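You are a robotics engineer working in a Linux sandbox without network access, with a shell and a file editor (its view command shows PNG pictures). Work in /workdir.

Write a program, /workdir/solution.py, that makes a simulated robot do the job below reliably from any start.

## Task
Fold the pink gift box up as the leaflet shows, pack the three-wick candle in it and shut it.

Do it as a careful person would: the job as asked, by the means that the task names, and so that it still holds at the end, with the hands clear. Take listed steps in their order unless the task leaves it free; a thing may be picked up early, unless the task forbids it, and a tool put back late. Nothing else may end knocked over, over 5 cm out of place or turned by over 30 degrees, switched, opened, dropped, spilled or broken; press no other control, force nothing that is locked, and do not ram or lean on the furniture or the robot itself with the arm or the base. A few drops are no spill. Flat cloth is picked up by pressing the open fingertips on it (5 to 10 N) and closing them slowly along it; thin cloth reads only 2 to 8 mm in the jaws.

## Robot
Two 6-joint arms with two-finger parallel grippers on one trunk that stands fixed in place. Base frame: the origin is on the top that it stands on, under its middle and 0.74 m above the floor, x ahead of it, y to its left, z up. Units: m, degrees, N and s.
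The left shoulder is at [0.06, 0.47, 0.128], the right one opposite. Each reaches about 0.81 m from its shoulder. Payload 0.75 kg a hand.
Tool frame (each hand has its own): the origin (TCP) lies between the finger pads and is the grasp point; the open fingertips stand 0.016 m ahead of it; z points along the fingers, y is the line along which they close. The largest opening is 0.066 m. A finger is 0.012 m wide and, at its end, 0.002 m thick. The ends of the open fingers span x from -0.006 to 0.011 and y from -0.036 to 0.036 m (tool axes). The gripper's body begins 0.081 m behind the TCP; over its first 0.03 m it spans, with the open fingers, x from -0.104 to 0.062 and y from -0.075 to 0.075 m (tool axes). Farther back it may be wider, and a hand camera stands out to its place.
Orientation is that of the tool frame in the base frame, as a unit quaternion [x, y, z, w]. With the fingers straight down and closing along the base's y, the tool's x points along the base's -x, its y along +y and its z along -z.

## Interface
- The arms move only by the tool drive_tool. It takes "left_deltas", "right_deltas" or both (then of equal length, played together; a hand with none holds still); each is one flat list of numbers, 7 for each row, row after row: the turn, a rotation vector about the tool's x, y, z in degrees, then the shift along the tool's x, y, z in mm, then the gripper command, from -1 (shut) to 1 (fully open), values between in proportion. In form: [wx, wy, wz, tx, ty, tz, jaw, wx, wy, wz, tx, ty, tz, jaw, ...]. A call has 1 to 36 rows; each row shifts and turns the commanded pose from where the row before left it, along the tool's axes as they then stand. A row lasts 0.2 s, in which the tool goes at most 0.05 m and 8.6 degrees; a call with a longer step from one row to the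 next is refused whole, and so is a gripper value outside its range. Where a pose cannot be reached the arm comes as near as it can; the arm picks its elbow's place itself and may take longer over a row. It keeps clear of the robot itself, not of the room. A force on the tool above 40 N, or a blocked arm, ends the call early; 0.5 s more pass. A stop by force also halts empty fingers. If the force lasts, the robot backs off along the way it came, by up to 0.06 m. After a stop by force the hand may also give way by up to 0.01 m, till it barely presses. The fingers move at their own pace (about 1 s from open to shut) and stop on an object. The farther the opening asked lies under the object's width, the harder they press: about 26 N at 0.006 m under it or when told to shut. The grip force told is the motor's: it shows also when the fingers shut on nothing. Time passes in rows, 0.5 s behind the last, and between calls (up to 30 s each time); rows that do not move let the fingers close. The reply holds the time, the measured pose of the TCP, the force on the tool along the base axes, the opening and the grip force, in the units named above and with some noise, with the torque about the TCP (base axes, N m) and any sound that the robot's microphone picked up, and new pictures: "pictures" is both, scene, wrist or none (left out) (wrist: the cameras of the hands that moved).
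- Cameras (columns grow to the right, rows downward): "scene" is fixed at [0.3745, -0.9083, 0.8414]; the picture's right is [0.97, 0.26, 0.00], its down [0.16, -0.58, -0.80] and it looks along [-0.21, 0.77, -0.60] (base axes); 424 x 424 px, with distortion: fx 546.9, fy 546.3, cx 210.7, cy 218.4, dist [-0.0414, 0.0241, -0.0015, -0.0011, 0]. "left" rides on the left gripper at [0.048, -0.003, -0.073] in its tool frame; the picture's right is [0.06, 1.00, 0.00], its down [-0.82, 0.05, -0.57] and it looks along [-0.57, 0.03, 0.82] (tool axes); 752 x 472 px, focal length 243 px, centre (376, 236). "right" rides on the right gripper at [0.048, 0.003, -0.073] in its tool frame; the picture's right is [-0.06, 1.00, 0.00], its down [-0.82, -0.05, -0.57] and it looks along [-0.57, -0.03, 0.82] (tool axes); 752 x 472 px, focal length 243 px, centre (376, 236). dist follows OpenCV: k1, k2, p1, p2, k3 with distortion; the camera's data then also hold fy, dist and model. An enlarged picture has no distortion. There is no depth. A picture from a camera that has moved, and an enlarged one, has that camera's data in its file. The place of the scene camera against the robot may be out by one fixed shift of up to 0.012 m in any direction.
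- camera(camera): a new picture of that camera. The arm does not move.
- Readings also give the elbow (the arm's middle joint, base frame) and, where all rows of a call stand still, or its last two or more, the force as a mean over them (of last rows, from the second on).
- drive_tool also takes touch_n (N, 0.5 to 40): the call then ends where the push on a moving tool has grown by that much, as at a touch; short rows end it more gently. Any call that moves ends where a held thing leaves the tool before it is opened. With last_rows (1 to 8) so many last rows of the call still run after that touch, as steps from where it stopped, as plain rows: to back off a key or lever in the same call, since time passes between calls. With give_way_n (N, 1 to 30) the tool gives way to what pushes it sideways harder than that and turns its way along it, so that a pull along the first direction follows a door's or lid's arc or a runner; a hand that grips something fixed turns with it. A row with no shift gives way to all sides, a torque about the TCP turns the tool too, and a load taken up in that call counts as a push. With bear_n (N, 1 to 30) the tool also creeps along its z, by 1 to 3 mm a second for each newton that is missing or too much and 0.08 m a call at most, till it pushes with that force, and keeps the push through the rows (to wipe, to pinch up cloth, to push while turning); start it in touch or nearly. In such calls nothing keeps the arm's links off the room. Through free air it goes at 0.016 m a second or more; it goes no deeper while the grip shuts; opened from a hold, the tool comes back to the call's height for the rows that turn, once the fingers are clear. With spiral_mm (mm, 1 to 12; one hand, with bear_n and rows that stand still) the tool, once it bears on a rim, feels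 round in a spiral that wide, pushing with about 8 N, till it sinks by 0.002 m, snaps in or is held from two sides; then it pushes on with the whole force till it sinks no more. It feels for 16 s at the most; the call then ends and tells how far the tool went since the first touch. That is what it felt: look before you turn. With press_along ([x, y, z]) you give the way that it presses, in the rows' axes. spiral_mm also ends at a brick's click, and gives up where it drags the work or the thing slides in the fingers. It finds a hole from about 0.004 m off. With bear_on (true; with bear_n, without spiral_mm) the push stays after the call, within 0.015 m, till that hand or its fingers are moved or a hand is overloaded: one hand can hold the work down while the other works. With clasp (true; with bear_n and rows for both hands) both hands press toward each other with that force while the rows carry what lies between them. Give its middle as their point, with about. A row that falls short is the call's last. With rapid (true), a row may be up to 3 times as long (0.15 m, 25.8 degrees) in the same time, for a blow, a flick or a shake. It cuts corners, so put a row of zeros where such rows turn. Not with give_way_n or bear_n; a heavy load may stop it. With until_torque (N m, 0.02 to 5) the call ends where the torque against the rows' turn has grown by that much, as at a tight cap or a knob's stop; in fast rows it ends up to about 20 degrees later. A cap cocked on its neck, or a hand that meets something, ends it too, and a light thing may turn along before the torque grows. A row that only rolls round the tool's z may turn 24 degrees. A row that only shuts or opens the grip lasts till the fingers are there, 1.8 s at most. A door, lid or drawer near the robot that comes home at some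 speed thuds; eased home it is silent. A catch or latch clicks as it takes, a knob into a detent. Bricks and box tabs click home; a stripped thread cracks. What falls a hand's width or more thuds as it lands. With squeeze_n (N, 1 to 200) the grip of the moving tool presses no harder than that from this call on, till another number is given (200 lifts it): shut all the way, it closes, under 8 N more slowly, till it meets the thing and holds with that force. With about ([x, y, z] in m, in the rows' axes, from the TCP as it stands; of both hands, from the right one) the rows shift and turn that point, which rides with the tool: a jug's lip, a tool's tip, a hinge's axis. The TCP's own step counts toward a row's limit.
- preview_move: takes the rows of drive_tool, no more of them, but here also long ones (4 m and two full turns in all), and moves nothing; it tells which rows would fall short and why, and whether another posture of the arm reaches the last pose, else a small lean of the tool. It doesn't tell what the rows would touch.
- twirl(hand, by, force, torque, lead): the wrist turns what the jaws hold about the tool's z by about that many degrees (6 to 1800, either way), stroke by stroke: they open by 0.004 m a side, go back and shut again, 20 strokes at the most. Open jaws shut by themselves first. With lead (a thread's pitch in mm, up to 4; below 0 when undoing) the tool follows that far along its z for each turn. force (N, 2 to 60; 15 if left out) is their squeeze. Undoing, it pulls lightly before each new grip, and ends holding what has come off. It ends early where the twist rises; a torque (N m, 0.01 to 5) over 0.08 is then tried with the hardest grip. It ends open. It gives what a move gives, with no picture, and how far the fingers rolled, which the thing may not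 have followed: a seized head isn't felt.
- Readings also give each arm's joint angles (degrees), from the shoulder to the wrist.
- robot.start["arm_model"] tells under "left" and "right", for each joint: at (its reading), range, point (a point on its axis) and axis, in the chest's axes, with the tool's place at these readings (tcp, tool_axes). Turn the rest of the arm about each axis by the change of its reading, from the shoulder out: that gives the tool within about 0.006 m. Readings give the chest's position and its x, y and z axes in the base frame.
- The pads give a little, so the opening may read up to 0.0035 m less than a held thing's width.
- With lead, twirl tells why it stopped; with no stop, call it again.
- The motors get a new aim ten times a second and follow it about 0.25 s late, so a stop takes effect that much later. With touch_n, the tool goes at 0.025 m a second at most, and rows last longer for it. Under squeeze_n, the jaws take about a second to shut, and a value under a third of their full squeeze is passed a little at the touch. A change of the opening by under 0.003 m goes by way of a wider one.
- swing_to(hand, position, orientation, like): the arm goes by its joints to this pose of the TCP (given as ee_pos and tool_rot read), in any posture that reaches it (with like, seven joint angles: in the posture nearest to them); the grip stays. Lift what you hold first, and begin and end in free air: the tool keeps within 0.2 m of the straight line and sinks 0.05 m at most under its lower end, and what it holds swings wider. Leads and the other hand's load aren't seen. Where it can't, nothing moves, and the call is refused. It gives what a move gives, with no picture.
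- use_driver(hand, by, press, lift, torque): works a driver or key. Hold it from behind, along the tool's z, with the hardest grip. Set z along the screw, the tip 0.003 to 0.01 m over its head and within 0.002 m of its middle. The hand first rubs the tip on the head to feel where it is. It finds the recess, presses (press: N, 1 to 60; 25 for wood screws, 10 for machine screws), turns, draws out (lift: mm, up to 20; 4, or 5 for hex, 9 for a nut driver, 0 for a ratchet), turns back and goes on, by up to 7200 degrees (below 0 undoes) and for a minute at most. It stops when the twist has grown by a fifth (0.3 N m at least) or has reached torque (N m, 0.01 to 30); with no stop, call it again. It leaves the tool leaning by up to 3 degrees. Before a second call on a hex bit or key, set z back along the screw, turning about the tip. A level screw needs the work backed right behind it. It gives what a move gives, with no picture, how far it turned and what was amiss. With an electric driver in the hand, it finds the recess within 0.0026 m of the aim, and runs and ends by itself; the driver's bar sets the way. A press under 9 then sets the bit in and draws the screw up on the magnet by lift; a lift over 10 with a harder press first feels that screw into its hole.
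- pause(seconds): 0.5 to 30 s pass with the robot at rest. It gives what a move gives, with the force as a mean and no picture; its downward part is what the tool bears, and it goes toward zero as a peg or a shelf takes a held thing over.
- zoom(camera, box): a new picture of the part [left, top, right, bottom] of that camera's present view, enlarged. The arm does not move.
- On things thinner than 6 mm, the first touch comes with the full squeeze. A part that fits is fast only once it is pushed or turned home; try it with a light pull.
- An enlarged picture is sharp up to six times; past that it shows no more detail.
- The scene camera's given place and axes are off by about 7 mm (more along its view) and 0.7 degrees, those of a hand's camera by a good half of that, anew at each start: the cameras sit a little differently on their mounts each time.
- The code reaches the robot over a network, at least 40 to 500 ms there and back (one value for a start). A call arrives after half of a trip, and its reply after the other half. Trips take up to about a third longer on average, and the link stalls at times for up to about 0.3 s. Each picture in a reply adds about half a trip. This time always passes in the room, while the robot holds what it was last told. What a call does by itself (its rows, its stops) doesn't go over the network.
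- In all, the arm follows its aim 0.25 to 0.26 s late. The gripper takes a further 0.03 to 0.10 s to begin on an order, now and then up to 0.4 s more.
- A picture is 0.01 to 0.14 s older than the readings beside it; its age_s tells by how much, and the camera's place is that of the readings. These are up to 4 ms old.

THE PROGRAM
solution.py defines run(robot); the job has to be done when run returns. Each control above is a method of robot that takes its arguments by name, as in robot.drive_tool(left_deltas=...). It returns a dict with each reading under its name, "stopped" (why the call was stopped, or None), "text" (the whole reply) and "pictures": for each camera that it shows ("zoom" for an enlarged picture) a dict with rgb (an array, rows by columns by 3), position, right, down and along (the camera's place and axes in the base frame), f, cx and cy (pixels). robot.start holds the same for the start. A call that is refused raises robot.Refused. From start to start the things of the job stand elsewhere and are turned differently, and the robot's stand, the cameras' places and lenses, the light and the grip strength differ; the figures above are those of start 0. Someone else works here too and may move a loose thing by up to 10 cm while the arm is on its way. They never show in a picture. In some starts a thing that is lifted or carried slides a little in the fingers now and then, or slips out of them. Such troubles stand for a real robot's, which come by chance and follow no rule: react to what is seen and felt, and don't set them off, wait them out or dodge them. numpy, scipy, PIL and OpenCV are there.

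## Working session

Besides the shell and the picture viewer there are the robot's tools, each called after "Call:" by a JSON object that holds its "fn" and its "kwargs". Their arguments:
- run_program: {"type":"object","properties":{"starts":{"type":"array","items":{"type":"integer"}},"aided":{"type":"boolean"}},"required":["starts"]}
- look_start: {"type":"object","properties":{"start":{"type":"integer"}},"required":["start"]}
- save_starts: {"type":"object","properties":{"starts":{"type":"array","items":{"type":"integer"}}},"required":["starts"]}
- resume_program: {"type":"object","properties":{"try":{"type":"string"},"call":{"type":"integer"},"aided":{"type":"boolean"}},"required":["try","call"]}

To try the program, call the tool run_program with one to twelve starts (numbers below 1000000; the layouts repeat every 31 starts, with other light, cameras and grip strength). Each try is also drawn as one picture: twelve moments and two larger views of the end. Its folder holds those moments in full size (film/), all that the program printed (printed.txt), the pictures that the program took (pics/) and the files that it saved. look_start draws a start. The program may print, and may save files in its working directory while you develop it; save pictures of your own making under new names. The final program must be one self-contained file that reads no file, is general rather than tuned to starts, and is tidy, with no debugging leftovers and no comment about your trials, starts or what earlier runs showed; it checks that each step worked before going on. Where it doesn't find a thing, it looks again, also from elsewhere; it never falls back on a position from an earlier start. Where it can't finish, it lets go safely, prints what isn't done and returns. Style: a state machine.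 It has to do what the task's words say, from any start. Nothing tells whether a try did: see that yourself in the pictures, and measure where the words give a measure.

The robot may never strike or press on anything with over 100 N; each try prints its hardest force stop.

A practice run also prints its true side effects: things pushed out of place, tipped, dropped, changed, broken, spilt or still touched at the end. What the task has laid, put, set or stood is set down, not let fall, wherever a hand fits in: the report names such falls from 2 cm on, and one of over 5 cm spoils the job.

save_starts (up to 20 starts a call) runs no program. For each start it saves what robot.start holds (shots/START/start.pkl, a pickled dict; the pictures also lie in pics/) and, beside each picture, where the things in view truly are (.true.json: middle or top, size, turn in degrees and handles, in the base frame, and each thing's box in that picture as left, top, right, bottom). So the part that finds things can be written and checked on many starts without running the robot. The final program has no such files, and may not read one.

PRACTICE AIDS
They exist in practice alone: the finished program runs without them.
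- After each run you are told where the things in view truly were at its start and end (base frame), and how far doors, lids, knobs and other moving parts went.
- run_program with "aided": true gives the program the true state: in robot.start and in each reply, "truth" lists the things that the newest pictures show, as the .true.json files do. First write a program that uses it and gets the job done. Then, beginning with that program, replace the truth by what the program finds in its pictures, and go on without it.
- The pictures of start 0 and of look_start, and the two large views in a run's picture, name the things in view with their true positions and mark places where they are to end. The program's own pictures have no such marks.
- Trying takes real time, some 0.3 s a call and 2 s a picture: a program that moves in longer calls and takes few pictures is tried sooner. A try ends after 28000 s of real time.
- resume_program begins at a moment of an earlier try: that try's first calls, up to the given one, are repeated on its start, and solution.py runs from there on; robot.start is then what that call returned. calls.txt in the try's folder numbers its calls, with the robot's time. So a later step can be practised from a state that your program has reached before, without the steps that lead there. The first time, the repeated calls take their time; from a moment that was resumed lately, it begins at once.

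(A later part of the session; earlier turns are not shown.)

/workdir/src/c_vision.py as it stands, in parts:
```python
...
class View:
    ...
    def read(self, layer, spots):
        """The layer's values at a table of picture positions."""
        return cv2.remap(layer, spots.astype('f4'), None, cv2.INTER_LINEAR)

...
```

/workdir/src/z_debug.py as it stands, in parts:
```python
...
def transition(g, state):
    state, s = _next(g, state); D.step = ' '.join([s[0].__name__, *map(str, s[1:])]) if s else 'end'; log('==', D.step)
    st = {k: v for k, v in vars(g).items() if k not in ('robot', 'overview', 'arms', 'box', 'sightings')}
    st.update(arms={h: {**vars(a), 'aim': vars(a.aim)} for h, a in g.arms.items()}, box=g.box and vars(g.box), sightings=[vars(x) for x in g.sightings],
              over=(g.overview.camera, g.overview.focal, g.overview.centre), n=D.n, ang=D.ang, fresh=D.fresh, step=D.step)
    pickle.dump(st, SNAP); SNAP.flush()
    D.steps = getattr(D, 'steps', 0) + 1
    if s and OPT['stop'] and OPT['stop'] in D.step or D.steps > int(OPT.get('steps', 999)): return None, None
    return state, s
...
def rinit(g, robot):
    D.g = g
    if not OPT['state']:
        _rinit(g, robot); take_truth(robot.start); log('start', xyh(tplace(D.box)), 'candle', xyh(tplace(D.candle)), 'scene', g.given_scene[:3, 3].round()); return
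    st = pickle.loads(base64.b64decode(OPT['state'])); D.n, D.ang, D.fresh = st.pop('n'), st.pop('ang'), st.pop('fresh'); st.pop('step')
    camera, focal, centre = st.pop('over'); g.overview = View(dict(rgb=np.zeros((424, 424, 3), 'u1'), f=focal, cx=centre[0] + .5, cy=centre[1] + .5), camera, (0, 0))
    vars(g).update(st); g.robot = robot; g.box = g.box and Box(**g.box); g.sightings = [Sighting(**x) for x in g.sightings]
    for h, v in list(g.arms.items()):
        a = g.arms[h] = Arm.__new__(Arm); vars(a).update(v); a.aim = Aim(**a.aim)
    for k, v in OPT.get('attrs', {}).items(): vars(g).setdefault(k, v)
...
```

```bash
cd /workdir; python3 - <<'E'
p='src/z_debug.py'; s=open(p).read()
s=s.replace("('robot', 'overview', 'arms', 'box', 'sightings')}","('robot', 'overview', 'arms', 'box', 'sightings', 'tries')}")
s=s.replace("vars(g).update(st); g.robot = robot;","vars(g).update(st); g.robot = robot; g.tries = Counter();")
open(p,'w').write(s)
E
cat src/g_main.py; cat src/d_rig.py
```

```text
# ----------------------------------------------------------------------------------------------- state machine
# Each state has a function that names the step, with its arguments, that the things as last seen still need, or
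# None once the state's goal is met. Every step ends with a look, so a step that has failed is named again.

def back_away(rig):
    """Lets go, and takes both hands up and out to their places of rest."""
    set_candle_down(rig)
    rig.holder, rig.frame = None, np.eye(4)
    for hand in HANDS:
        aim = rig.reached(hand)
        aim = aim.but(gap=min(66, aim.gap + 20))
        if aim.point[2] < 140 or aim.point[1] < 150:
            out = aim.drawn_back(40)
            out = out.but(point=(*out.point[:2], max(out.point[2], 110)))
            rig.go(hand, aim, step=20, squeeze_n=FULL_GRIP)
            rig.go(hand, aim.drawn_back(40), out, out.by(20, max(0, 190 - out.point[1]), 30), step=14)
        rig.rest(hand)


def recover(rig):
    """After trouble: backs away and measures the whole box anew."""
    back_away(rig)
    if rig.blanks:
        rig.frame = rig.box.frame
        rig.look(rig.box.angles)
    rig.upset = False


def with_candle(rig, action):
    """That step, unless the candle must first be brought to where it can be gripped."""
    return action if spare_reach(candle_hand(rig), rig.candle) > 0 else push_candle_out,


def rolled_sides(rig):
    return [side for side in HANDS if rig.box.angles[f'{side} outer'] > 80 and rig.box.angles[f'{side} top'] > 55]


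def finding(rig):
    if not rig.blanks:
        return find_blank,
    if rig.candle is None:
        return find_candle,


def clearing(rig):
    if len(rig.seated) < 2 and candle_in_the_way(rig):
        return with_candle(rig, park_candle)


def raising_walls(rig):
    angles = rig.box.angles
    if angles['front'] < 50:
        if not at_station(rig, 'front'):
            return drag_blank,
        if len(rig.blanks) < 2:
            return survey_again,
    elif angles['back'] < 50 and not at_station(rig, 'back'):
        return slide_to_back_station,
    for wall in WALLS:
        if angles[wall] < 50:
            return (raise_wall if angles[f'right {wall} ear'] > 12 else flip_ear), wall


def folding_ears(rig):
    angles = rig.box.angles
    for side in HANDS:
        for wall, good in (('back', 70), ('front', 80)):
            step = fold_ear, side, wall
            if angles[f'{side} outer'] < 25 and angles[f'{side} {wall} ear'] < (good if rig.tries[step] < 2 else 65):
                return step


def closing_sides(rig):
    angles, rolled = rig.box.angles, rolled_sides(rig)
    for side in (RIGHT, LEFT):
        if not rolled and angles['back'] < min(84, rig.most_upright - 2):
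            return right_back_wall, side
        if side not in rolled:
            return (roll_side if angles[f'{side} outer'] > 25 else raise_side), side
        if side not in rig.seated:
            return (squeeze_side if side in rig.pressed else seat_side), side


def packing(rig):
    if not rig.packed:
        return with_candle(rig, pack_candle)
    if not rig.set_down and rig.tries[reseat_candle,] < 3:
        return reseat_candle,


def folding_flaps(rig):
    angles = rig.box.angles
    if angles['lid'] > 62:
        return None
    if angles['lid'] > 27:
        return open_lid, RIGHT
    for side in HANDS:
        if angles[f'{side} wing'] < 35:
            return bend_flap, side, 'wing'
        if angles[f'{side} wing'] < 78:
            return fold_wing, side
    if angles['tuck'] < 48:
        return bend_flap, RIGHT, 'tuck'


def shutting(rig):
    angles = rig.box.angles
    if angles['lid'] + angles['back'] < 177.5:
        return (press_lid if angles['lid'] > 62 else shut_lid), RIGHT


STATES = {finding: 'find the blank and the candle',
          clearing: 'take the candle out of the way',
          raising_walls: 'raise the front and the back wall',
          folding_ears: 'fold the four ears in',
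          closing_sides: 'roll the sides over the ears until their tabs click',
          packing: 'set the candle in the box',
          folding_flaps: 'fold the wings and the tuck flap of the lid',
          shutting: 'shut the lid'}
USUAL_TRIES = 4
MORE_TRIES = {find_candle: 10, push_candle_out: 6, park_candle: 6, pack_candle: 8, drag_blank: 6, flip_ear: 7,
              raise_wall: 6, right_back_wall: 6, raise_side: 6, seat_side: 6, recover: 15}


def transition(rig, state):
    """The next state and its step: the first state whose goal is not met, or none. Trouble is cleared up first."""
    if rig.upset:
        return state, (recover,)
    for state in STATES:
        if step := state(rig):
            return state, step
    return None, None


def give_up(rig, state):
    """Lets go safely, and prints the goals that are not met."""
    rig.stops = 0
    try:
        back_away(rig)
    except Trouble as trouble:
        print(f'back_away: {trouble}')
    goals = list(STATES.values())
    print('Not done:', '; '.join(goals[goals.index(STATES[state]):]))


def run(robot):
    """Does step after step until all goals are met, or until one step has failed too often."""
    rig = Rig(robot)
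    state, step = transition(rig, finding)
    while state:
        action, *arguments = step
        rig.tries[step] += 1
        if rig.tries[step] > MORE_TRIES.get(action, USUAL_TRIES):
            return give_up(rig, state)
        rig.stops = 0
        try:
            action(rig, *arguments)
        except Trouble as trouble:
            print(f'{action.__name__}: {trouble}')
            rig.upset = True
        state, step = transition(rig, state)
    print('The candle is packed and the box is shut.')
# ------------------------------------------------------------------------------------------------------ motion

FULL_GRIP = 200


def tool_axes(along, toward):
    """Tool axes with z along the first vector and x as near as can be to the second."""
    z = unit(np.asarray(along, float))
    x = unit(toward - z * (z @ toward))
    return np.column_stack([x, np.cross(z, x), z])


def lean(frontward, outward, camera=180):
    """Fingers down, the wrist leaning to the front and outward, the hand's camera on the side of this azimuth."""
    return tool_axes((-np.tan(rad(frontward)), -np.tan(rad(outward)), -1), vec(cos(camera), sin(camera), 0))


def slant(azimuth, tilt, roll):
    """Fingers down, the wrist leaning toward an azimuth, then rolled from where the camera is on that side."""
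    return rot(Z * rad(azimuth)) @ rot(Y * rad(tilt)) @ np.diag([1., -1, -1]) @ rot(Z * rad(roll))


@dataclass
class Aim:
    """The place between the fingertips, the tool's axes, the opening, and the force and torque (N m) to exert."""
    point: np.ndarray
    axes: np.ndarray
    gap: float
    push: np.ndarray = (0, 0, 0)
    twist: np.ndarray = (0, 0, 0)

    def __post_init__(self):
        self.point, self.push, self.twist = vec(*self.point), vec(*self.push), vec(*self.twist)

    def tool(self):
        return pose(self.axes, self.point - self.axes @ TIP)

    def but(self, **changes):
        return replace(self, **changes)

    def by(self, *shift):
        return self.but(point=self.point + shift)

    def drawn_back(self, distance):
        return self.by(*-distance * self.axes[:, 2])

    def pressing(self, force):
        return self.but(push=-force * Z, twist=(0, 0, 0))

    def toward(self, other, share):
        point, gap, push, twist = (getattr(self, name) * (1 - share) + getattr(other, name) * share
                                   for name in ('point', 'gap', 'push', 'twist'))
        return Aim(point, self.axes @ rot(rotvec(self.axes.T @ other.axes) * share), gap, push, twist)

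    def of(self, hand):
        """The same aim for that hand: mirrored if it is the right one."""
        mirror = np.diag([1., SIDE[hand], 1])
        return Aim(mirror @ self.point, mirror @ self.axes @ mirror, self.gap, mirror @ self.push,
                   SIDE[hand] * mirror @ self.twist)

    def within(self, frame):
        axes = frame[:3, :3]
        return Aim(carry(frame, self.point), axes @ self.axes, self.gap, axes @ self.push, axes @ self.twist)

    def rows_to(self, other, step, turn):
        """How many rows the way to the other aim takes."""
        return int(np.ceil(max(1, norm(other.point - self.point) / step, norm(other.push - self.push) / 2,
                               abs(other.gap - self.gap) / max(step / 2, 5),
                               deg(norm(rotvec(self.axes.T @ other.axes))) / turn)))


class Arm:
    """One arm: its readings, how they are off, and what it was last told."""

    def __init__(self, hand, start):
        self.hand = hand
        self.bias, self.shift, self.friction = np.zeros(6), np.zeros(3), FRICTION.copy()
        self.take(start)
        self.mount = inverse(self.reading) @ given_camera(start['pictures'][hand])
        self.settle(min(66, self.opening))

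    def take(self, reply):
        """Keeps this arm's readings."""
        hand, sign = self.hand, -SIDE[self.hand]
        self.reading = pose(Rotation.from_quat(reply[f'{hand}_tool_rot']).as_matrix(),
                            np.array(reply[f'{hand}_ee_pos']) * 1000)
        angles = rad(np.delete(reply[f'{hand}_joint angles'], 2)) * (sign, 1, 1, sign, 1, sign)
        self.q = nearest_posture(hand, self.reading, angles)
        self.opening = reply[f'{hand}_opening'] * 1000

    def tool(self, q):
        """The true pose of the tool at these joint readings."""
        return pose(origin=self.shift) @ forward(self.hand, q + self.bias)

    def camera(self, q):
        return self.tool(q) @ self.mount

    def halt(self):
        """After a stop the robot holds the arm where it stands, with an allowance for its sag."""
        self.command = forward(self.hand, self.q + FRICTION.mean(0))

    def settle(self, gap):
        """Takes the place where the arm stands for its aim."""
        self.halt()
        self.goal, self.lead, self.aim = self.q, np.full(6, .5), self.aim_at(self.q, gap)

    def aim_at(self, q, gap):
        tool = self.tool(q)
        return Aim(carry(tool, TIP), tool[:3, :3], gap)

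    def joints_for(self, aim, near):
        return nearest_posture(self.hand, pose(origin=-self.shift) @ aim.tool(), near + self.bias) - self.bias

    def step_to(self, aim):
        """The change of the commanded pose that brings the soft joints to the aim against friction and load."""
        q = self.joints_for(aim, self.goal)
        motion = jacobian(self.hand, q)
        self.lead = np.clip(self.lead + (q - self.goal) / rad(.12), 0, 1)
        if aim.push[2] < -4.5:
            self.lead[1:3] = motion[2, 1:3] < 0
        low, high = self.friction
        before = self.command
        self.goal, self.aim = q, aim
        self.command = forward(self.hand, q + low + (high - low) * self.lead
                               + motion.T @ np.r_[aim.push, aim.twist] / STIFFNESS)
        return inverse(before) @ self.command

    def learn_friction(self, goals):
        """After a free move through these goals, moves the friction's limits by what each joint fell short."""
        run = np.zeros(6)
        for change in np.diff(goals, axis=0):
            run = np.where(change * run < 0, 0, run) + change
        short = np.clip(self.goal - self.q, -rad(.6), rad(.6))
        for joint in np.flatnonzero(abs(run) > rad(1)):
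            self.friction[int(run[joint] > 0), joint] += .4 * short[joint]


class Mover:
    """Moves the arms through aims that are given in a working frame, as for the left hand."""

    def __init__(self, robot):
        self.robot = robot
        self.arms = {hand: Arm(hand, robot.start) for hand in HANDS}
        self.frame = np.eye(4)
        self.heard = ''
        self.stops = 0

    def call(self, control, **arguments):
        """Uses one of the robot's controls, and keeps what it reads and hears."""
        try:
            reply = getattr(self.robot, control)(**arguments)
        except self.robot.Refused as refusal:
            raise Trouble(f'{control} was refused: {refusal}')
        for hand, arm in self.arms.items():
            if f'{hand}_ee_pos' in reply:
                arm.take(reply)
            if reply['stopped'] or f'{hand} hand out of reach' in reply['text']:
                arm.halt()
        self.heard += ''.join(line for line in reply['text'].split('\n') if 'heard' in line)
        return reply

    def after_stop(self, reason, gaps, free):
        """Takes up the work again after a stop of the hands with these openings; tells whether it was harmless."""
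        for hand, gap in gaps.items():
            self.arms[hand].settle(gap)
        harmless = 'left the tool' in reason
        self.stops += .4 if harmless else 9 if free else 3
        if self.stops > 8:
            raise Trouble(reason)
        for hand, arm in self.arms.items():
            if arm.aim.push.any():
                self.play({hand: [arm.aim]})
        return harmless

    def now(self, hand):
        return self.arms[hand].aim.within(inverse(self.frame)).of(hand)

    def reached(self, hand):
        """Where the hand truly is, as an aim."""
        arm = self.arms[hand]
        return arm.aim_at(arm.q, arm.opening).within(inverse(self.frame)).of(hand)

    def placed(self, hand, aim):
        return aim.of(hand).within(self.frame)

    def can_reach(self, hand, aim):
        """Whether the arm gets straight to the aim, with some room to spare toward its own foot."""
        arm, aim = self.arms[hand], self.placed(hand, aim)
        aim = aim.by(*10 * unit((SHOULDER[hand] - aim.point) * (1, 1, 0)))
        step = inverse(arm.command) @ forward(hand, arm.joints_for(aim, arm.goal))
        row = [*deg(rotvec(step[:3, :3])), *step[:3, 3], aim.gap / 33 - 1]
        return 'fall short' not in self.call('preview_move', **{f'{hand}_deltas': row})['text']

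    def swing(self, hand, aim, wrist_up=False):
        """Goes to a pose in free air by the joints."""
        arm, aim, sign = self.arms[hand], self.placed(hand, aim), -SIDE[hand]
        options = postures(hand, aim.tool())
        q = arm.joints_for(aim, options[1] if wrist_up else min(options, key=lambda option: abs(option[3])))
        command = forward(hand, q)
        while reason := self.call('swing_to', hand=hand, position=(command[:3, 3] / 1000).tolist(),
                                  orientation=Rotation.from_matrix(command[:3, :3]).as_quat().tolist(),
                                  like=np.insert(deg(q) * (sign, 1, 1, sign, 1, sign), 2, 0).tolist())['stopped']:
            self.after_stop(reason, {hand: arm.aim.gap}, free=True)
        arm.command, arm.goal, arm.lead, arm.aim = command, q, np.full(6, .5), aim.but(gap=arm.aim.gap)

    def path(self, hand, aims, step=25, turn=6):
        """One aim in the base frame for each row of the way through the aims."""
        way, start = [], self.arms[hand].aim
        for aim in aims:
            end = self.placed(hand, aim)
            count = start.rows_to(end, step, turn)
            way += [start.toward(end, (k + 1) / count) for k in range(count)]
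            start = end
        return way

    def play(self, ways, free=False, **options):
        """Drives each hand along its way; after a stop, goes on from where the hands stand."""
        length = max(map(len, ways.values()))
        ways = {hand: way + way[-1:] * (length - len(way)) for hand, way in ways.items()}
        rows, origin = {hand: [] for hand in ways}, []
        goals = {hand: [self.arms[hand].goal] for hand in ways}
        for index in range(length):
            steps = {hand: self.arms[hand].step_to(way[index]) for hand, way in ways.items()}
            parts = 1 + int(max(max(norm(s[:3, 3]) / 48, deg(norm(rotvec(s[:3, :3]))) / 8.4) for s in steps.values()))
            origin += [index] * parts
            for hand, step in steps.items():
                turn, jaw = rotvec(step[:3, :3]) / parts, np.clip(ways[hand][index].gap / 33 - 1, -1, 1)
                rows[hand] += [[*deg(turn), *rot(-turn * k) @ step[:3, 3] / parts, jaw] for k in range(parts)]
                goals[hand].append(self.arms[hand].goal)
        for first in range(0, len(origin), 36):
            reply = self.call('drive_tool', **options,
                              **{f'{hand}_deltas': np.ravel(rows[hand][first:first + 36]).tolist() for hand in ways})
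            if reply['stopped']:
                row = re.search(r'row (\d+)', reply['stopped'])
                index = origin[min(first + int(row[1]) - 1, len(origin) - 1)] if row else length - 1
                harmless = self.after_stop(reply['stopped'], {hand: way[index].gap for hand, way in ways.items()}, free)
                if index + 1 == length and not harmless:
                    return reply
                return self.play({hand: way[index + 1:] or way[-1:] for hand, way in ways.items()}, **options)
        for hand in ways if free else ():
            self.arms[hand].learn_friction(goals[hand])
        return reply

    def go(self, hand, *aims, step=25, turn=6, **options):
        return self.play({hand: self.path(hand, aims, step, turn)}, **options)

    def go_both(self, aims, step=25, free=False):
        self.play({hand: self.path(hand, [aim], step) for hand, aim in aims.items()}, free)

    def glide(self, hand, *aims):
        """Goes through free air, easing in at the end."""
        *way, end = self.path(hand, aims, 30, 7)
        last = way[-1] if way else self.arms[hand].aim
        self.play({hand: way + [last.toward(end, share) for share in (.6, .9, 1)]}, free=True)

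    def work(self, hand, *aims, step=8, turn=4):
        """Moves one hand while the other, which holds the card, takes up its push."""
        way, holder = self.path(hand, aims, step, turn), self.arms[OTHER[hand]].aim
        counter = [-.8 * aim.push * (1, 1, 0) for aim in way]
        self.play({hand: way, OTHER[hand]: [
            holder.but(push=force + holder.push * Z, twist=np.cross(aim.point - holder.point, force) * Z / 1000)
            for aim, force in zip(way, counter)]})

    def ride(self, aims, goal, step=14):
        """Moves what the hands hold or push at these aims from the working frame to the goal."""
        start, change = self.frame, offset(goal, self.frame)
        count = 1 + int(max(norm(change[:3]) / step, abs(change[5]) / 4,
                            *(self.now(hand).rows_to(aim, step, 4) for hand, aim in aims.items())))
        ways = {hand: [self.now(hand).toward(aim, share).of(hand).within(nudged(start, change * share))
                       for share in np.linspace(0, 1, count + 1)[1:]] for hand, aim in aims.items()}
        self.frame = goal
        self.play(ways)

    def touch(self, hand, aim):
        """Goes down from the aim until a fingertip stands."""
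        depth = 0
        while depth > -7:
            self.go(hand, aim.by(0, 0, depth).pressing(5), step=4)
            before, depth = depth, self.reached(hand).point[2] - aim.point[2]
            if depth > before - 1.2:
                return
        raise Trouble('the fingertip found nothing to stand on')

    def lift_off(self, hand, rise, *then):
        """Takes the push off a fingertip where it has got to, lifts it, and goes on by these shifts."""
        aim = self.now(hand).pressing(0)
        aim = aim.but(point=(*self.reached(hand).point[:2], aim.point[2]))
        self.go(hand, aim, aim.by(0, 0, 12), step=12)
        self.go(hand, aim.by(0, 0, rise), *(aim.by(0, 0, rise).by(*shift) for shift in then))
```

```bash
cd /workdir; sed -n 1,420p src/f_steps.py
```

```text
# ----------------------------------------------------------------------------------------- steps: the flat blank

WALLS = {'front': 1, 'back': -1}
STATION = {'front': place(172, -10, 8), 'back': place(217, -45, 48)}
BENCH = place(215, 0, 0)
TOURS = ([Aim((30, 150, 120), lean(0, 25, 90), 66), Aim((-10, 140, 105), lean(-15, 33, 55), 66),
          Aim((50, 135, 110), lean(20, 15, 120), 66), Aim((0, 135, 115), lean(3, 6, 175), 66),
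          Aim((0, 140, 100), lean(-14, 25, 215), 66)],
         [Aim((40, 140, 100), lean(22, 30, 110), 66), Aim((30, 125, 90), lean(0, 5, 150), 66),
          Aim((-10, 130, 85), lean(10, 40, 190), 66), Aim((10, 120, 90), lean(-12, 15, 225), 66),
          Aim((20, 125, 100), lean(4, 30, 262), 66)])


def find_blank(rig):
    """Finds the flat blank roughly from the hands' places of rest, and then surveys it."""
    rig.rest(*sorted(HANDS, key=lambda hand: rig.now(hand).point[1]))
    middle = Box(BENCH, FLAT)
    views = rig.hand_views(HANDS) + [rig.scene_view(middle.face_points(), 200)]
    rig.believe(search_box(middle, views, 208, 180))
    rig.survey(TOURS[min(len(rig.blanks), 1)])


def survey_again(rig):
    """Surveys the blank where it has been slid to, which also refines the model of the arms."""
    rig.survey(TOURS[1])


def drag_blank(rig):
    """Slides the blank to where its front wall is raised, with a fingertip on each side wall."""
    start = heading(rig.frame)
    goal = place(*STATION['front'][:2, 3], start + np.clip(heading(STATION['front']) - start, -60, 60))
    spread = np.clip(125 * np.tan(rad(start + heading(goal)) / 2), -40, 40)
    aims = {hand: Aim((spread * SIDE[hand], 125, 3), lean(20, 8), 0) for hand in HANDS}
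    for hand in HANDS:
        rig.swing(hand, aims[hand].by(0, 0, 120))
    rig.confirm(RIGHT)
    rig.go_both({hand: aim.by(0, 0, 12) for hand, aim in aims.items()})
    pressed = {hand: aim.pressing(5) for hand, aim in aims.items()}
    rig.go_both(pressed, step=6)
    rig.ride(pressed, goal)
    lag = {hand: np.clip(aim.point - rig.reached(hand).point, (-16, -3, 0), (16, 3, 0)) for hand, aim in aims.items()}
    rig.go_both({hand: aim.by(*lag[hand]) for hand, aim in pressed.items()}, step=6)
    ends = {hand: aim.but(point=(*rig.reached(hand).point[:2], 3)) for hand, aim in aims.items()}
    rig.go_both({hand: aim.by(0, 0, 14) for hand, aim in ends.items()}, step=12)
    rig.go_both({hand: aim.by(0, 0, 120) for hand, aim in ends.items()})
    rig.look()


def straddle(pin, tilt, gap=66):
    """The inner fingertip at pin, the outer one gap farther out and raised by tilt."""
    return Aim(pin + vec(0, cos(tilt), sin(tilt)) * gap / 2, tool_axes((0, sin(tilt), -cos(tilt)), -X), gap)


def tip_heights(rig, hand):
    """Heights of the inner and the outer fingertip."""
    aim = rig.reached(hand)
    half = aim.axes[:, 1] * np.sign(aim.axes[1, 1]) * aim.gap / 2
    return aim.point[2] - half[2], aim.point[2] + half[2]


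def flip_ear(rig, wall, hand=RIGHT):
    """Pins a flat wall with one finger and turns its ear up by the edge with the other, so that it stays raised."""
    pin = vec(74 * WALLS[wall], 75, 0)
    aim = straddle(pin + 6.6 * Z, -5.7)
    rig.swing(hand, aim.by(0, 0, 70))
    rig.confirm(hand)
    rig.glide(hand, aim.by(0, 0, 7))
    rig.touch(hand, aim)
    table = tip_heights(rig, hand)[1]
    aim = straddle(pin + (table + 3) * Z, 1)
    rig.go(hand, aim.by(0, 0, 6), step=6, turn=3)
    rig.touch(hand, aim)
    pin[2] = tip_heights(rig, hand)[0]
    level, rig.table_level = deg((table + .2 - pin[2]) / 66), pin[2] - 3
    for attempt in range(2):
        if attempt:
            rig.go(hand, straddle(pin, level).by(0, 0, 40))
            rig.glide(hand, straddle(pin, level).by(0, 0, 7))
            rig.go(hand, straddle(pin, level), step=4)
        rig.go(hand, straddle(pin, level).pressing(8), step=4, turn=1)
        rig.play({hand: [rig.placed(hand, straddle(pin, level, 60).pressing(8).but(gap=40))] * 5}, squeeze_n=4.5)
        gap = rig.arms[hand].opening
        if gap > 50:
            way = [straddle(pin, tilt, gap - less).pressing(8).but(gap=40) for tilt, less in ((19, 1), (38, 3))]
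            rig.go(hand, *way, step=3, turn=2.5)
        held, aim = rig.arms[hand].opening >= 46, rig.now(hand).pressing(0).but(gap=66)
        rig.play({hand: [rig.placed(hand, aim.by(0, 0, rise)) for rise in (0, 0, 4, 8)]}, squeeze_n=FULL_GRIP)
        rig.go(hand, aim.drawn_back(15).by(0, 0, 18), straddle(pin + 60 * Z, 10), step=15)
        if held:
            break
    rig.look({f'{hand} {wall} ear': 19 if held else 8})


def fingertip(corner, axes, gap, side, push=(0, 0, 0)):
    """The aim at which the fingertip on the side v = side has its lowest corner there."""
    tip = corner + axes[:, 0] * 5.5 * np.clip(axes[2, 0] * 8, -1, 1)
    return Aim(tip - axes[:, 1] * np.sign(axes[1, 1] * side) * gap / 2, axes, gap, push)


def poke(corner, axes, way, force=0):
    """The aim at which the shut fingertips' corner that leads along the way is there, pushing with that force."""
    return Aim(corner - axes[:, :2] @ (np.clip(way @ axes[:, :2] * 5, -1, 1) * (5.5, 1.5)), axes, 0, force * way)


def wall_ways(wall, angle):
    """The way up a wall at this angle, and the way that it moves as it is raised farther."""
    sign = WALLS[wall]
    return vec(sign * cos(angle), 0, sin(angle)), vec(-sign * sin(angle), 0, cos(angle))


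def on_ear(rig, wall, angle, gap=0, force=0):
    """The fingers astride the ear of a wall at this angle; the ear turns as the wall rises, to spare the wrist."""
    up, onward = wall_ways(wall, angle)
    ear, skew = np.interp(angle, (0, 30, 90, 135, 153), (48, 43, 0, -25, -35)), 26.5 - WALLS[wall] / 2
    along = Y * cos(ear) + onward * sin(ear)
    return Aim(vec(54 * WALLS[wall], 85, 1.5 + rig.table_level) + 24 * up + 14 * along,
               tool_axes(-along * cos(skew) - up * sin(skew), -up), gap).pressing(force)


def raise_wall(rig, wall, hand=RIGHT):
    """Takes a wall by its raised ear and folds it well past upright, so that it springs back to about upright."""
    other, pinch = OTHER[hand], on_ear(rig, wall, 0)

    def under(v, height):
        return fingertip(vec(78 * WALLS[wall], v, rig.table_level + height), pinch.axes, 32, 1)

    rig.swing(hand, under(150, 45), wrist_up=True)
    pin = Aim((5, 0, 4), slant(70, 25, -150 if wall == 'front' else -125), 0)
    rig.swing(other, pin.by(10, 30, 120))
    rig.glide(other, pin.by(0, 0, 60), pin.by(0, 0, 10))
    rig.go(other, pin, pin.pressing(7), step=6)
    rig.confirm(hand)
    rig.glide(hand, under(150, 6))
    rig.go(hand, under(142, 2), under(120, 2.5), pinch.but(gap=20), step=5)
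    rig.go(hand, pinch, step=10)
    rig.lift_off(other, 90, (40, 160, 40))
    if rig.arms[hand].opening < .8:
        rig.box = rig.box.bent({f'{hand} {wall} ear': 0})
        raise Trouble(f'the ear of the {wall} wall is not between the fingers')
    rig.go(hand, *(on_ear(rig, wall, angle, force=2) for angle in (15, 30, 45, 60, 75, 90, 105, 120, 130)),
           on_ear(rig, wall, 138, force=4), step=6, turn=4)
    if wall == 'back' and rig.arms[hand].opening > .8:
        return press_back_wall(rig, hand)
    rig.go(hand, *(on_ear(rig, wall, angle, force=force) for angle, force in ((142, 5), (135, 3), (110, 2), (88, 2))),
           step=8, turn=5)
    aim = on_ear(rig, wall, 88, gap=30)
    rig.go(hand, aim, aim.drawn_back(40), aim.drawn_back(45).by(0, 0, 60), step=12)
    rig.look({wall: 72, f'{hand} {wall} ear': 2, f'{other} {wall} ear': 0})


def press_back_wall(rig, hand):
    """Presses the back wall, which this hand holds folded over, on down with both hands, and lets it come back."""
    other = OTHER[hand]
    axes = {hand: lean(-10, 24, 250), other: lean(-6, 16, 205)}

    def on_wall(angle, axes, force=0, off=0):
        up, onward = wall_ways('back', angle)
        return poke(vec(-54, 48, 1.5) + 45 * up - onward * (1.5 + off), axes, onward).pressing(force)

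    def following(angle):
        return lean(np.interp(angle, (95, 150), (-33, -10)), np.interp(angle, (95, 150), (0, 24)), 250)

    rig.swing(other, on_wall(136, axes[other]).by(20, 60, 100))
    rig.glide(other, on_wall(136, axes[other], off=12))
    rig.go(other, on_wall(138, axes[other], 3), step=5)
    aim = rig.now(hand).pressing(0).but(gap=24)
    rig.go(hand, aim, aim.drawn_back(35), aim.drawn_back(45).by(0, 0, 60), step=12)
    rig.swing(hand, on_wall(138, axes[hand]).by(-20, 50, 100))
    rig.glide(hand, on_wall(138, axes[hand], off=10))
    for angle, force, back in ((150, 6, 3), (158, 10, 3), (152, 2, 6), (164, 10, 4), (150, 3, 5)):
        rig.go_both({hand: on_wall(angle, axes[hand], force).by(-back, 0, 0),
                     other: on_wall(angle, axes[other], force)}, step=4)
    rig.lift_off(other, 80, (110, 120, 40))
    rig.go(hand, *(on_wall(angle, following(angle), 1) for angle in (135, 120, 105)), on_wall(92, following(92)),
           on_wall(85, following(85), off=12), step=8)
    aim = on_wall(85, following(85), off=20)
    rig.go(hand, aim.by(0, 10, 30), aim.by(-10, 130, 50).but(axes=lean(-15, 0, 250)),
           aim.by(80, 170, 70).but(axes=lean(0, 10, 250)))
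    rig.frame = rig.frame @ place(10, 0, 0)
    rig.look({'back': 88, f'{hand} back ear': -16, f'{other} back ear': -16})


# ---------------------------------------------------------------------------------------- steps: ears and sides

def let_go(rig):
    """Takes the hand that holds the box, if there is one, off it and to its place of rest."""
    hand, rig.holder = rig.holder, None
    if hand:
        aim = rig.now(hand).pressing(0)
        loose = aim.but(gap=30).by(4, 0, 0)
        rig.go(hand, aim, loose, loose.drawn_back(60).by(4, 0, 0), loose.drawn_back(100).by(30, 50, 0), step=20)
        rig.rest(hand)


def hold(rig, hand, goal=BENCH):
    """Slides the box to the goal and holds it down there: by its front wall or, once it is packed, by a side."""
    late = rig.packed
    grip = Aim((22, 85, 42), lean(25, 0), 0) if late else Aim((54, 38, 29.5), lean(0, 25, 270), 0)
    if rig.holder != hand:
        let_go(rig)
        out = 0 if late else 28 * cos(rig.box.angles['front'])
        astride = grip.by(out, 0, 0).but(gap=30 if late else 44)
        rig.swing(hand, astride.drawn_back(100))
        rig.confirm(hand)
        rig.glide(hand, astride.drawn_back(40), astride)
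        rig.go(hand, grip.by(out / 2, 0, 0), step=14)
        if rig.arms[hand].opening < .8:
            raise Trouble('the wall is not between the fingers')
        rig.holder = hand
    elif apart(rig.frame, goal) < 25:
        return
    if not late or apart(rig.frame, goal) > 20:
        rig.ride({hand: grip}, goal)
    rig.go(hand, grip.by(0, 0, -1).pressing(6), step=4)
    rig.look({} if late else {'front': 90})


def slide_to_back_station(rig):
    """Slides the box to where its lid clears the robot's trunk as the back wall rises."""
    hold(rig, RIGHT, STATION['back'])
    let_go(rig)
    rig.look({'front': 73})


def fold_ear(rig, hand, wall):
    """Pushes an ear in, well past its place, and lets it come back."""
    hold(rig, OTHER[hand])
    up, inward = wall_ways(wall, rig.box.angles[wall])

    def behind(angle, force=0, reach=34, off=5):
        """The shut fingertips behind the ear at this angle."""
        def at(*values):
            return np.interp(angle, (-35, 0, 75, 150), values)

        axes = (lean(at(24, 20, 5, -10), at(15, 15, 22, 14)) if wall == 'front' else
                lean(at(2, 8, 24, 33), at(40, 38, 31, 20), at(235, 220, 203, 180)))
        along, back = Y * cos(angle) + inward * sin(angle), Y * sin(angle) - inward * cos(angle)
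        return Aim(vec(54 * WALLS[wall], 85, 1.5) + 22 * up + reach * along + off * back, axes, 0,
                   -force * back * (1, 1, 0))

    rig.swing(hand, Aim((60, 160, 110), lean(20, 15), 0))
    if wall == 'front':
        rig.glide(hand, behind(-35, 0, 38, 20).by(0, 0, 60), behind(-35, 0, 38, 15))
    else:
        rig.glide(hand, behind(0, 0, 78, 22).by(60, 0, 30), behind(0, 0, 76, 22).by(0, 0, 10), behind(-35, 0, 70, 12),
                  behind(-35, 0, 40, 12))
    peak = 150 if wall == 'front' else 160
    rig.work(hand, *(behind(angle, .7) for angle in (-30, 0, 30, 60, 90, 115, 135, peak)), step=9)
    rig.work(hand, behind(120), behind(90), behind(80, off=22), step=14)
    rig.go(hand, behind(80, off=40).by(0, 0, 50), behind(80, off=70).by(20, 0, 90))
    rig.look({f'{hand} front ear': 86} if wall == 'front' else {f'{hand} back ear': 78, 'back': 74})


def right_back_wall(rig, hand):
    """Pulls the back wall upright by its ear, so that the ear leaves room for the side to roll over it."""
    hold(rig, OTHER[hand])

    def by_ear(wall, ear, gap, force=0):
        up, onward = wall_ways('back', wall)
        along = Y * cos(ear) + onward * sin(ear)
        return Aim(vec(-54, 85, 1.5) + 33 * up + 27 * along, tool_axes(-up * cos(33) - along * sin(33), -along), gap,
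                   force * onward)

    wall, ear = rig.box.angles['back'], rig.box.angles[f'{hand} back ear']
    astride = by_ear(wall, ear, 26)
    rig.swing(hand, astride.drawn_back(80).by(20, 30, 0))
    rig.glide(hand, astride.drawn_back(45), astride)
    rig.go(hand, astride.but(gap=0), step=20)
    if rig.arms[hand].opening < .8:
        raise Trouble('the ear of the back wall is not between the fingers')
    rig.work(hand, by_ear((wall + 90) / 2, 91, 0, 1), by_ear(94, 91, 0, 2), step=4, turn=3)
    loose = by_ear(92, 86, 24)
    rig.go(hand, loose, loose.drawn_back(50), loose.drawn_back(70).by(10, 60, 10), step=14)
    rig.look({'back': 90, f'{hand} back ear': 79, f'{hand} outer': min(38, rig.box.angles[f'{hand} outer'])})
    rig.most_upright = max(rig.box.angles['back'], 80)


def on_side(outer, top, inner, reach, force=0, gap=50, side=-1, along=0):
    """A fingertip on the back of a side's inner wall, so far from its crease, with the creases at these angles."""
    angle = outer + top + inner
    corner = vec(np.interp(angle, (0, 120, 200, 270), (22, 17, 16, 8)),
                 88.3 + 53 * cos(outer) + 6.8 * cos(outer + top) + reach * cos(angle) + 2 * sin(angle),
                 1.5 + 53 * sin(outer) + 6.8 * sin(outer + top) + reach * sin(angle) - 2 * cos(angle))
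    axes = lean(np.interp(angle, (30, 80, 190, 250), (12, 26, 25, 19)),
                np.interp(angle, (40, 80, 120, 180, 235), (45, 40, 22, 12, 4)))
    return fingertip(corner, axes, gap, side,
                     force * vec(0, -sin(angle), cos(angle)) + along * vec(0, cos(angle), sin(angle)))


def side_creases(hand, *angles):
    return dict(zip((f'{hand} outer', f'{hand} top', f'{hand} inner'), angles))


def raise_side(rig, hand):
    """Tips the box by its front wall to get a finger under a side, and folds that side up and over."""
    other = OTHER[hand]
    hold(rig, other)
    lift, shift = (20, 0) if rig.seated else (30, -4)
    grip = rig.now(other)

    def scoop(angle, depth, rise):
        axes = on_side(angle, 0, 0, 0).axes
        return fingertip(vec(22, 88.3 + 110 * cos(angle), 110 * sin(angle) + rise) + axes[:, 2] * depth, axes, 50, 1)

    def tipped(share):
        return grip.by(shift * share, 0, (lift + 1) * share).pressing(6 * (share < .15))

    start = scoop(0, 19, 16)
    rig.swing(hand, start.by(0, 28, 90))
    rig.glide(hand, start.by(0, 28, 4))
    rig.go(other, tipped(1), step=8)
    rig.go(hand, start, step=6)
    way = rig.path(hand, [scoop(8, 18, 12), scoop(16, 17, 7), scoop(24, 16, 2), scoop(32, 15, 0)], 6, 4)
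    rig.play({hand: way, other: [rig.placed(other, tipped(share)) for share in np.linspace(1, 0, len(way) + 1)[1:]]})
    rig.work(hand, *(on_side(*stage, gap=40, side=1) for stage in (
        (45, 4, 4, 32, 1), (65, 5, 5, 33, 1), (86, 8, 7, 34, 1), (90, 25, 9, 35, 2), (90, 55, 9, 36, 2))), step=6)
    rig.work(hand, *(on_side(*stage, gap=40, side=1) for stage in ((85, 35, 3, 38), (60, 25, 0, 42), (40, 18, 0, 66))),
             step=14)
    rig.go(hand, rig.now(hand).by(0, 30, 40))
    rig.look({**side_creases(hand, 46, 23, 2), 'back': 85})


def on_outer_wall(angle, force=0, off=0):
    """The outer fingertip on a side's outer wall at this angle, the inner one over the rest of that side."""
    up, inward = vec(0, cos(angle), sin(angle)), vec(0, -sin(angle), cos(angle))
    axes = lean(25, np.interp(angle, (45, 90), (40, 25)))
    return fingertip(vec(16, 88.3, 1.5) + 44 * up - (1.5 + off) * inward, axes, 66, 1, force * inward)


def roll_side(rig, hand):
    """Rolls a raised side's inner wall over the ears and squeezes it down against the outer wall."""
    hold(rig, OTHER[hand])
    outer, top, inner = (rig.box.angles[name] for name in side_creases(hand, 0, 0, 0))
    if top + inner < 70:
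        outer, top = min(outer, 60), min(top, 30)
        way = [on_side(*stage) for stage in ((outer - 15, top - 4, 0, 66), (outer - 5, top - 2, 0, 34),
                                             (60, 35, 3, 32, 1), (86, 50, 6, 33, 1), (90, 70, 10, 35, 2))]
    else:
        way = [on_outer_wall(outer, off=10).drawn_back(45), on_outer_wall(outer, off=8),
               on_outer_wall((outer + 90) / 2, 1), on_outer_wall(90, 2)]
    rig.swing(hand, way[0].by(0, 20, 50))
    rig.glide(hand, way[0])
    rig.heard = ''
    rig.work(hand, *way[1:], on_side(90, 90, 12, 37, 2, 48), on_side(90, 90, 30, 39, 2, 44), step=6)
    for inner, gap in ((48, 37), (64, 28), (76, 20)):
        rig.go(hand, on_side(90, 90, inner, 40, 2 * cos(inner), gap, along=2 * sin(inner)), step=5)
    close_side(rig, hand)


def close_side(rig, hand):
    """Squeezes the side between the fingers shut, and rocks the hand inward to draw its tabs into their slots."""
    aim = on_side(90, 90, 90, 40, 0, 10, along=3)
    for gap in (10, 0):
        rig.go(hand, aim.but(gap=gap), step=5)
    rig.go(hand, aim.but(gap=0, axes=rot(X * rad(11)) @ aim.axes).pressing(4), turn=3)
    aim = rig.now(hand).pressing(0).but(gap=40)
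    rig.go(hand, aim, aim.by(0, 0, 90), aim.by(20, 70, 110), step=14)
    rig.pressed.discard(hand)
    rig.look({**side_creases(hand, 90, 81, 98), 'back': 86})


def squeeze_side(rig, hand):
    """Squeezes a side again whose tabs have missed their slots."""
    hold(rig, OTHER[hand])
    aim = on_side(90, 90, 90, 40, 0, 10).but(gap=36)
    rig.swing(hand, aim.by(20, 30, 110))
    rig.glide(hand, aim.by(10, 0, 60), aim)
    close_side(rig, hand)


def seat_side(rig, hand):
    """Presses on a side's ridge until its tabs click into the floor."""
    aim = Aim((8, 82.5, 57), lean(16, 0, 270), 0)
    if rig.holder == hand:
        let_go(rig)
    rig.swing(hand, aim.by(25, 30, 70))
    rig.confirm(hand)
    rig.glide(hand, aim.by(0, 0, 10))
    for force in (5, 10, 13):
        rig.go(hand, aim.pressing(force), step=4)
        if force > 5 and 'click' in rig.heard:
            break
    rig.lift_off(hand, 50, (30, 60, 30))
    (rig.seated if 'click' in rig.heard else rig.pressed).add(hand)
    rig.look({**side_creases(hand, 90, 90, 90), f'{hand} front ear': 90, f'{hand} back ear': 90})


# ------------------------------------------------------------------------------------------- steps: the candle

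CANDLE_RIM, CANDLE_NORMAL = oblong(CANDLE[0], CANDLE[1], 12)
WORK_AREA = vec((-99, 100), (50, 120), (90, 220), (140, 222), (150, 300), (200, 340), (400, 340), (400, -370),
                (140, -370), (120, -285), (50, -280), (-99, -150))
GRIP_DEPTH = 23
ON_TABLE, IN_HAND = (20, 20, 1.5, .7, .7, 10), (10, 10, 4, 4, 4, 3)


def note_candle(rig, top):
    """Keeps the place of the candle's top, or None, and whether that is within the walls of the folded box."""
    rig.candle = top
    rig.packed = top is not None and len(rig.seated) == 2 and all(abs(carry(inverse(rig.box.frame), top[:3, 3])) < 45)


def find_candle(rig, near=None):
    """Finds the candle on the table, with a hand's camera from one place after another."""
    let_go(rig)
    spots = [(130, 280 * SIDE[hand]) for hand in HANDS] + [(200, 100), (200, -100), (60, 200), (60, -200)]
    for x, y in ([near[:2, 3]] if near is not None else []) + spots:
        hand, rig.frame = LEFT if y > 0 else RIGHT, np.eye(4)
        rig.rest(OTHER[hand])
        lookout = Aim((max(x, 100) + 60, np.clip(abs(y), 200, 260), 150), lean(10, 0, 0), 66)
        rig.swing(hand, lookout)
        rig.go(hand, lookout)
        around = pose(origin=(x, y, CANDLE[2]))
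        views = rig.hand_views([hand]) + [rig.scene_view(carry(around, CANDLE_RIM), 150)]
        rig.frame = rig.box.frame
        note_candle(rig, align_candle(search_candle(around, views, 168), views, ON_TABLE))
        if rig.candle is not None:
            return
    raise Trouble('the candle is not to be seen')
```

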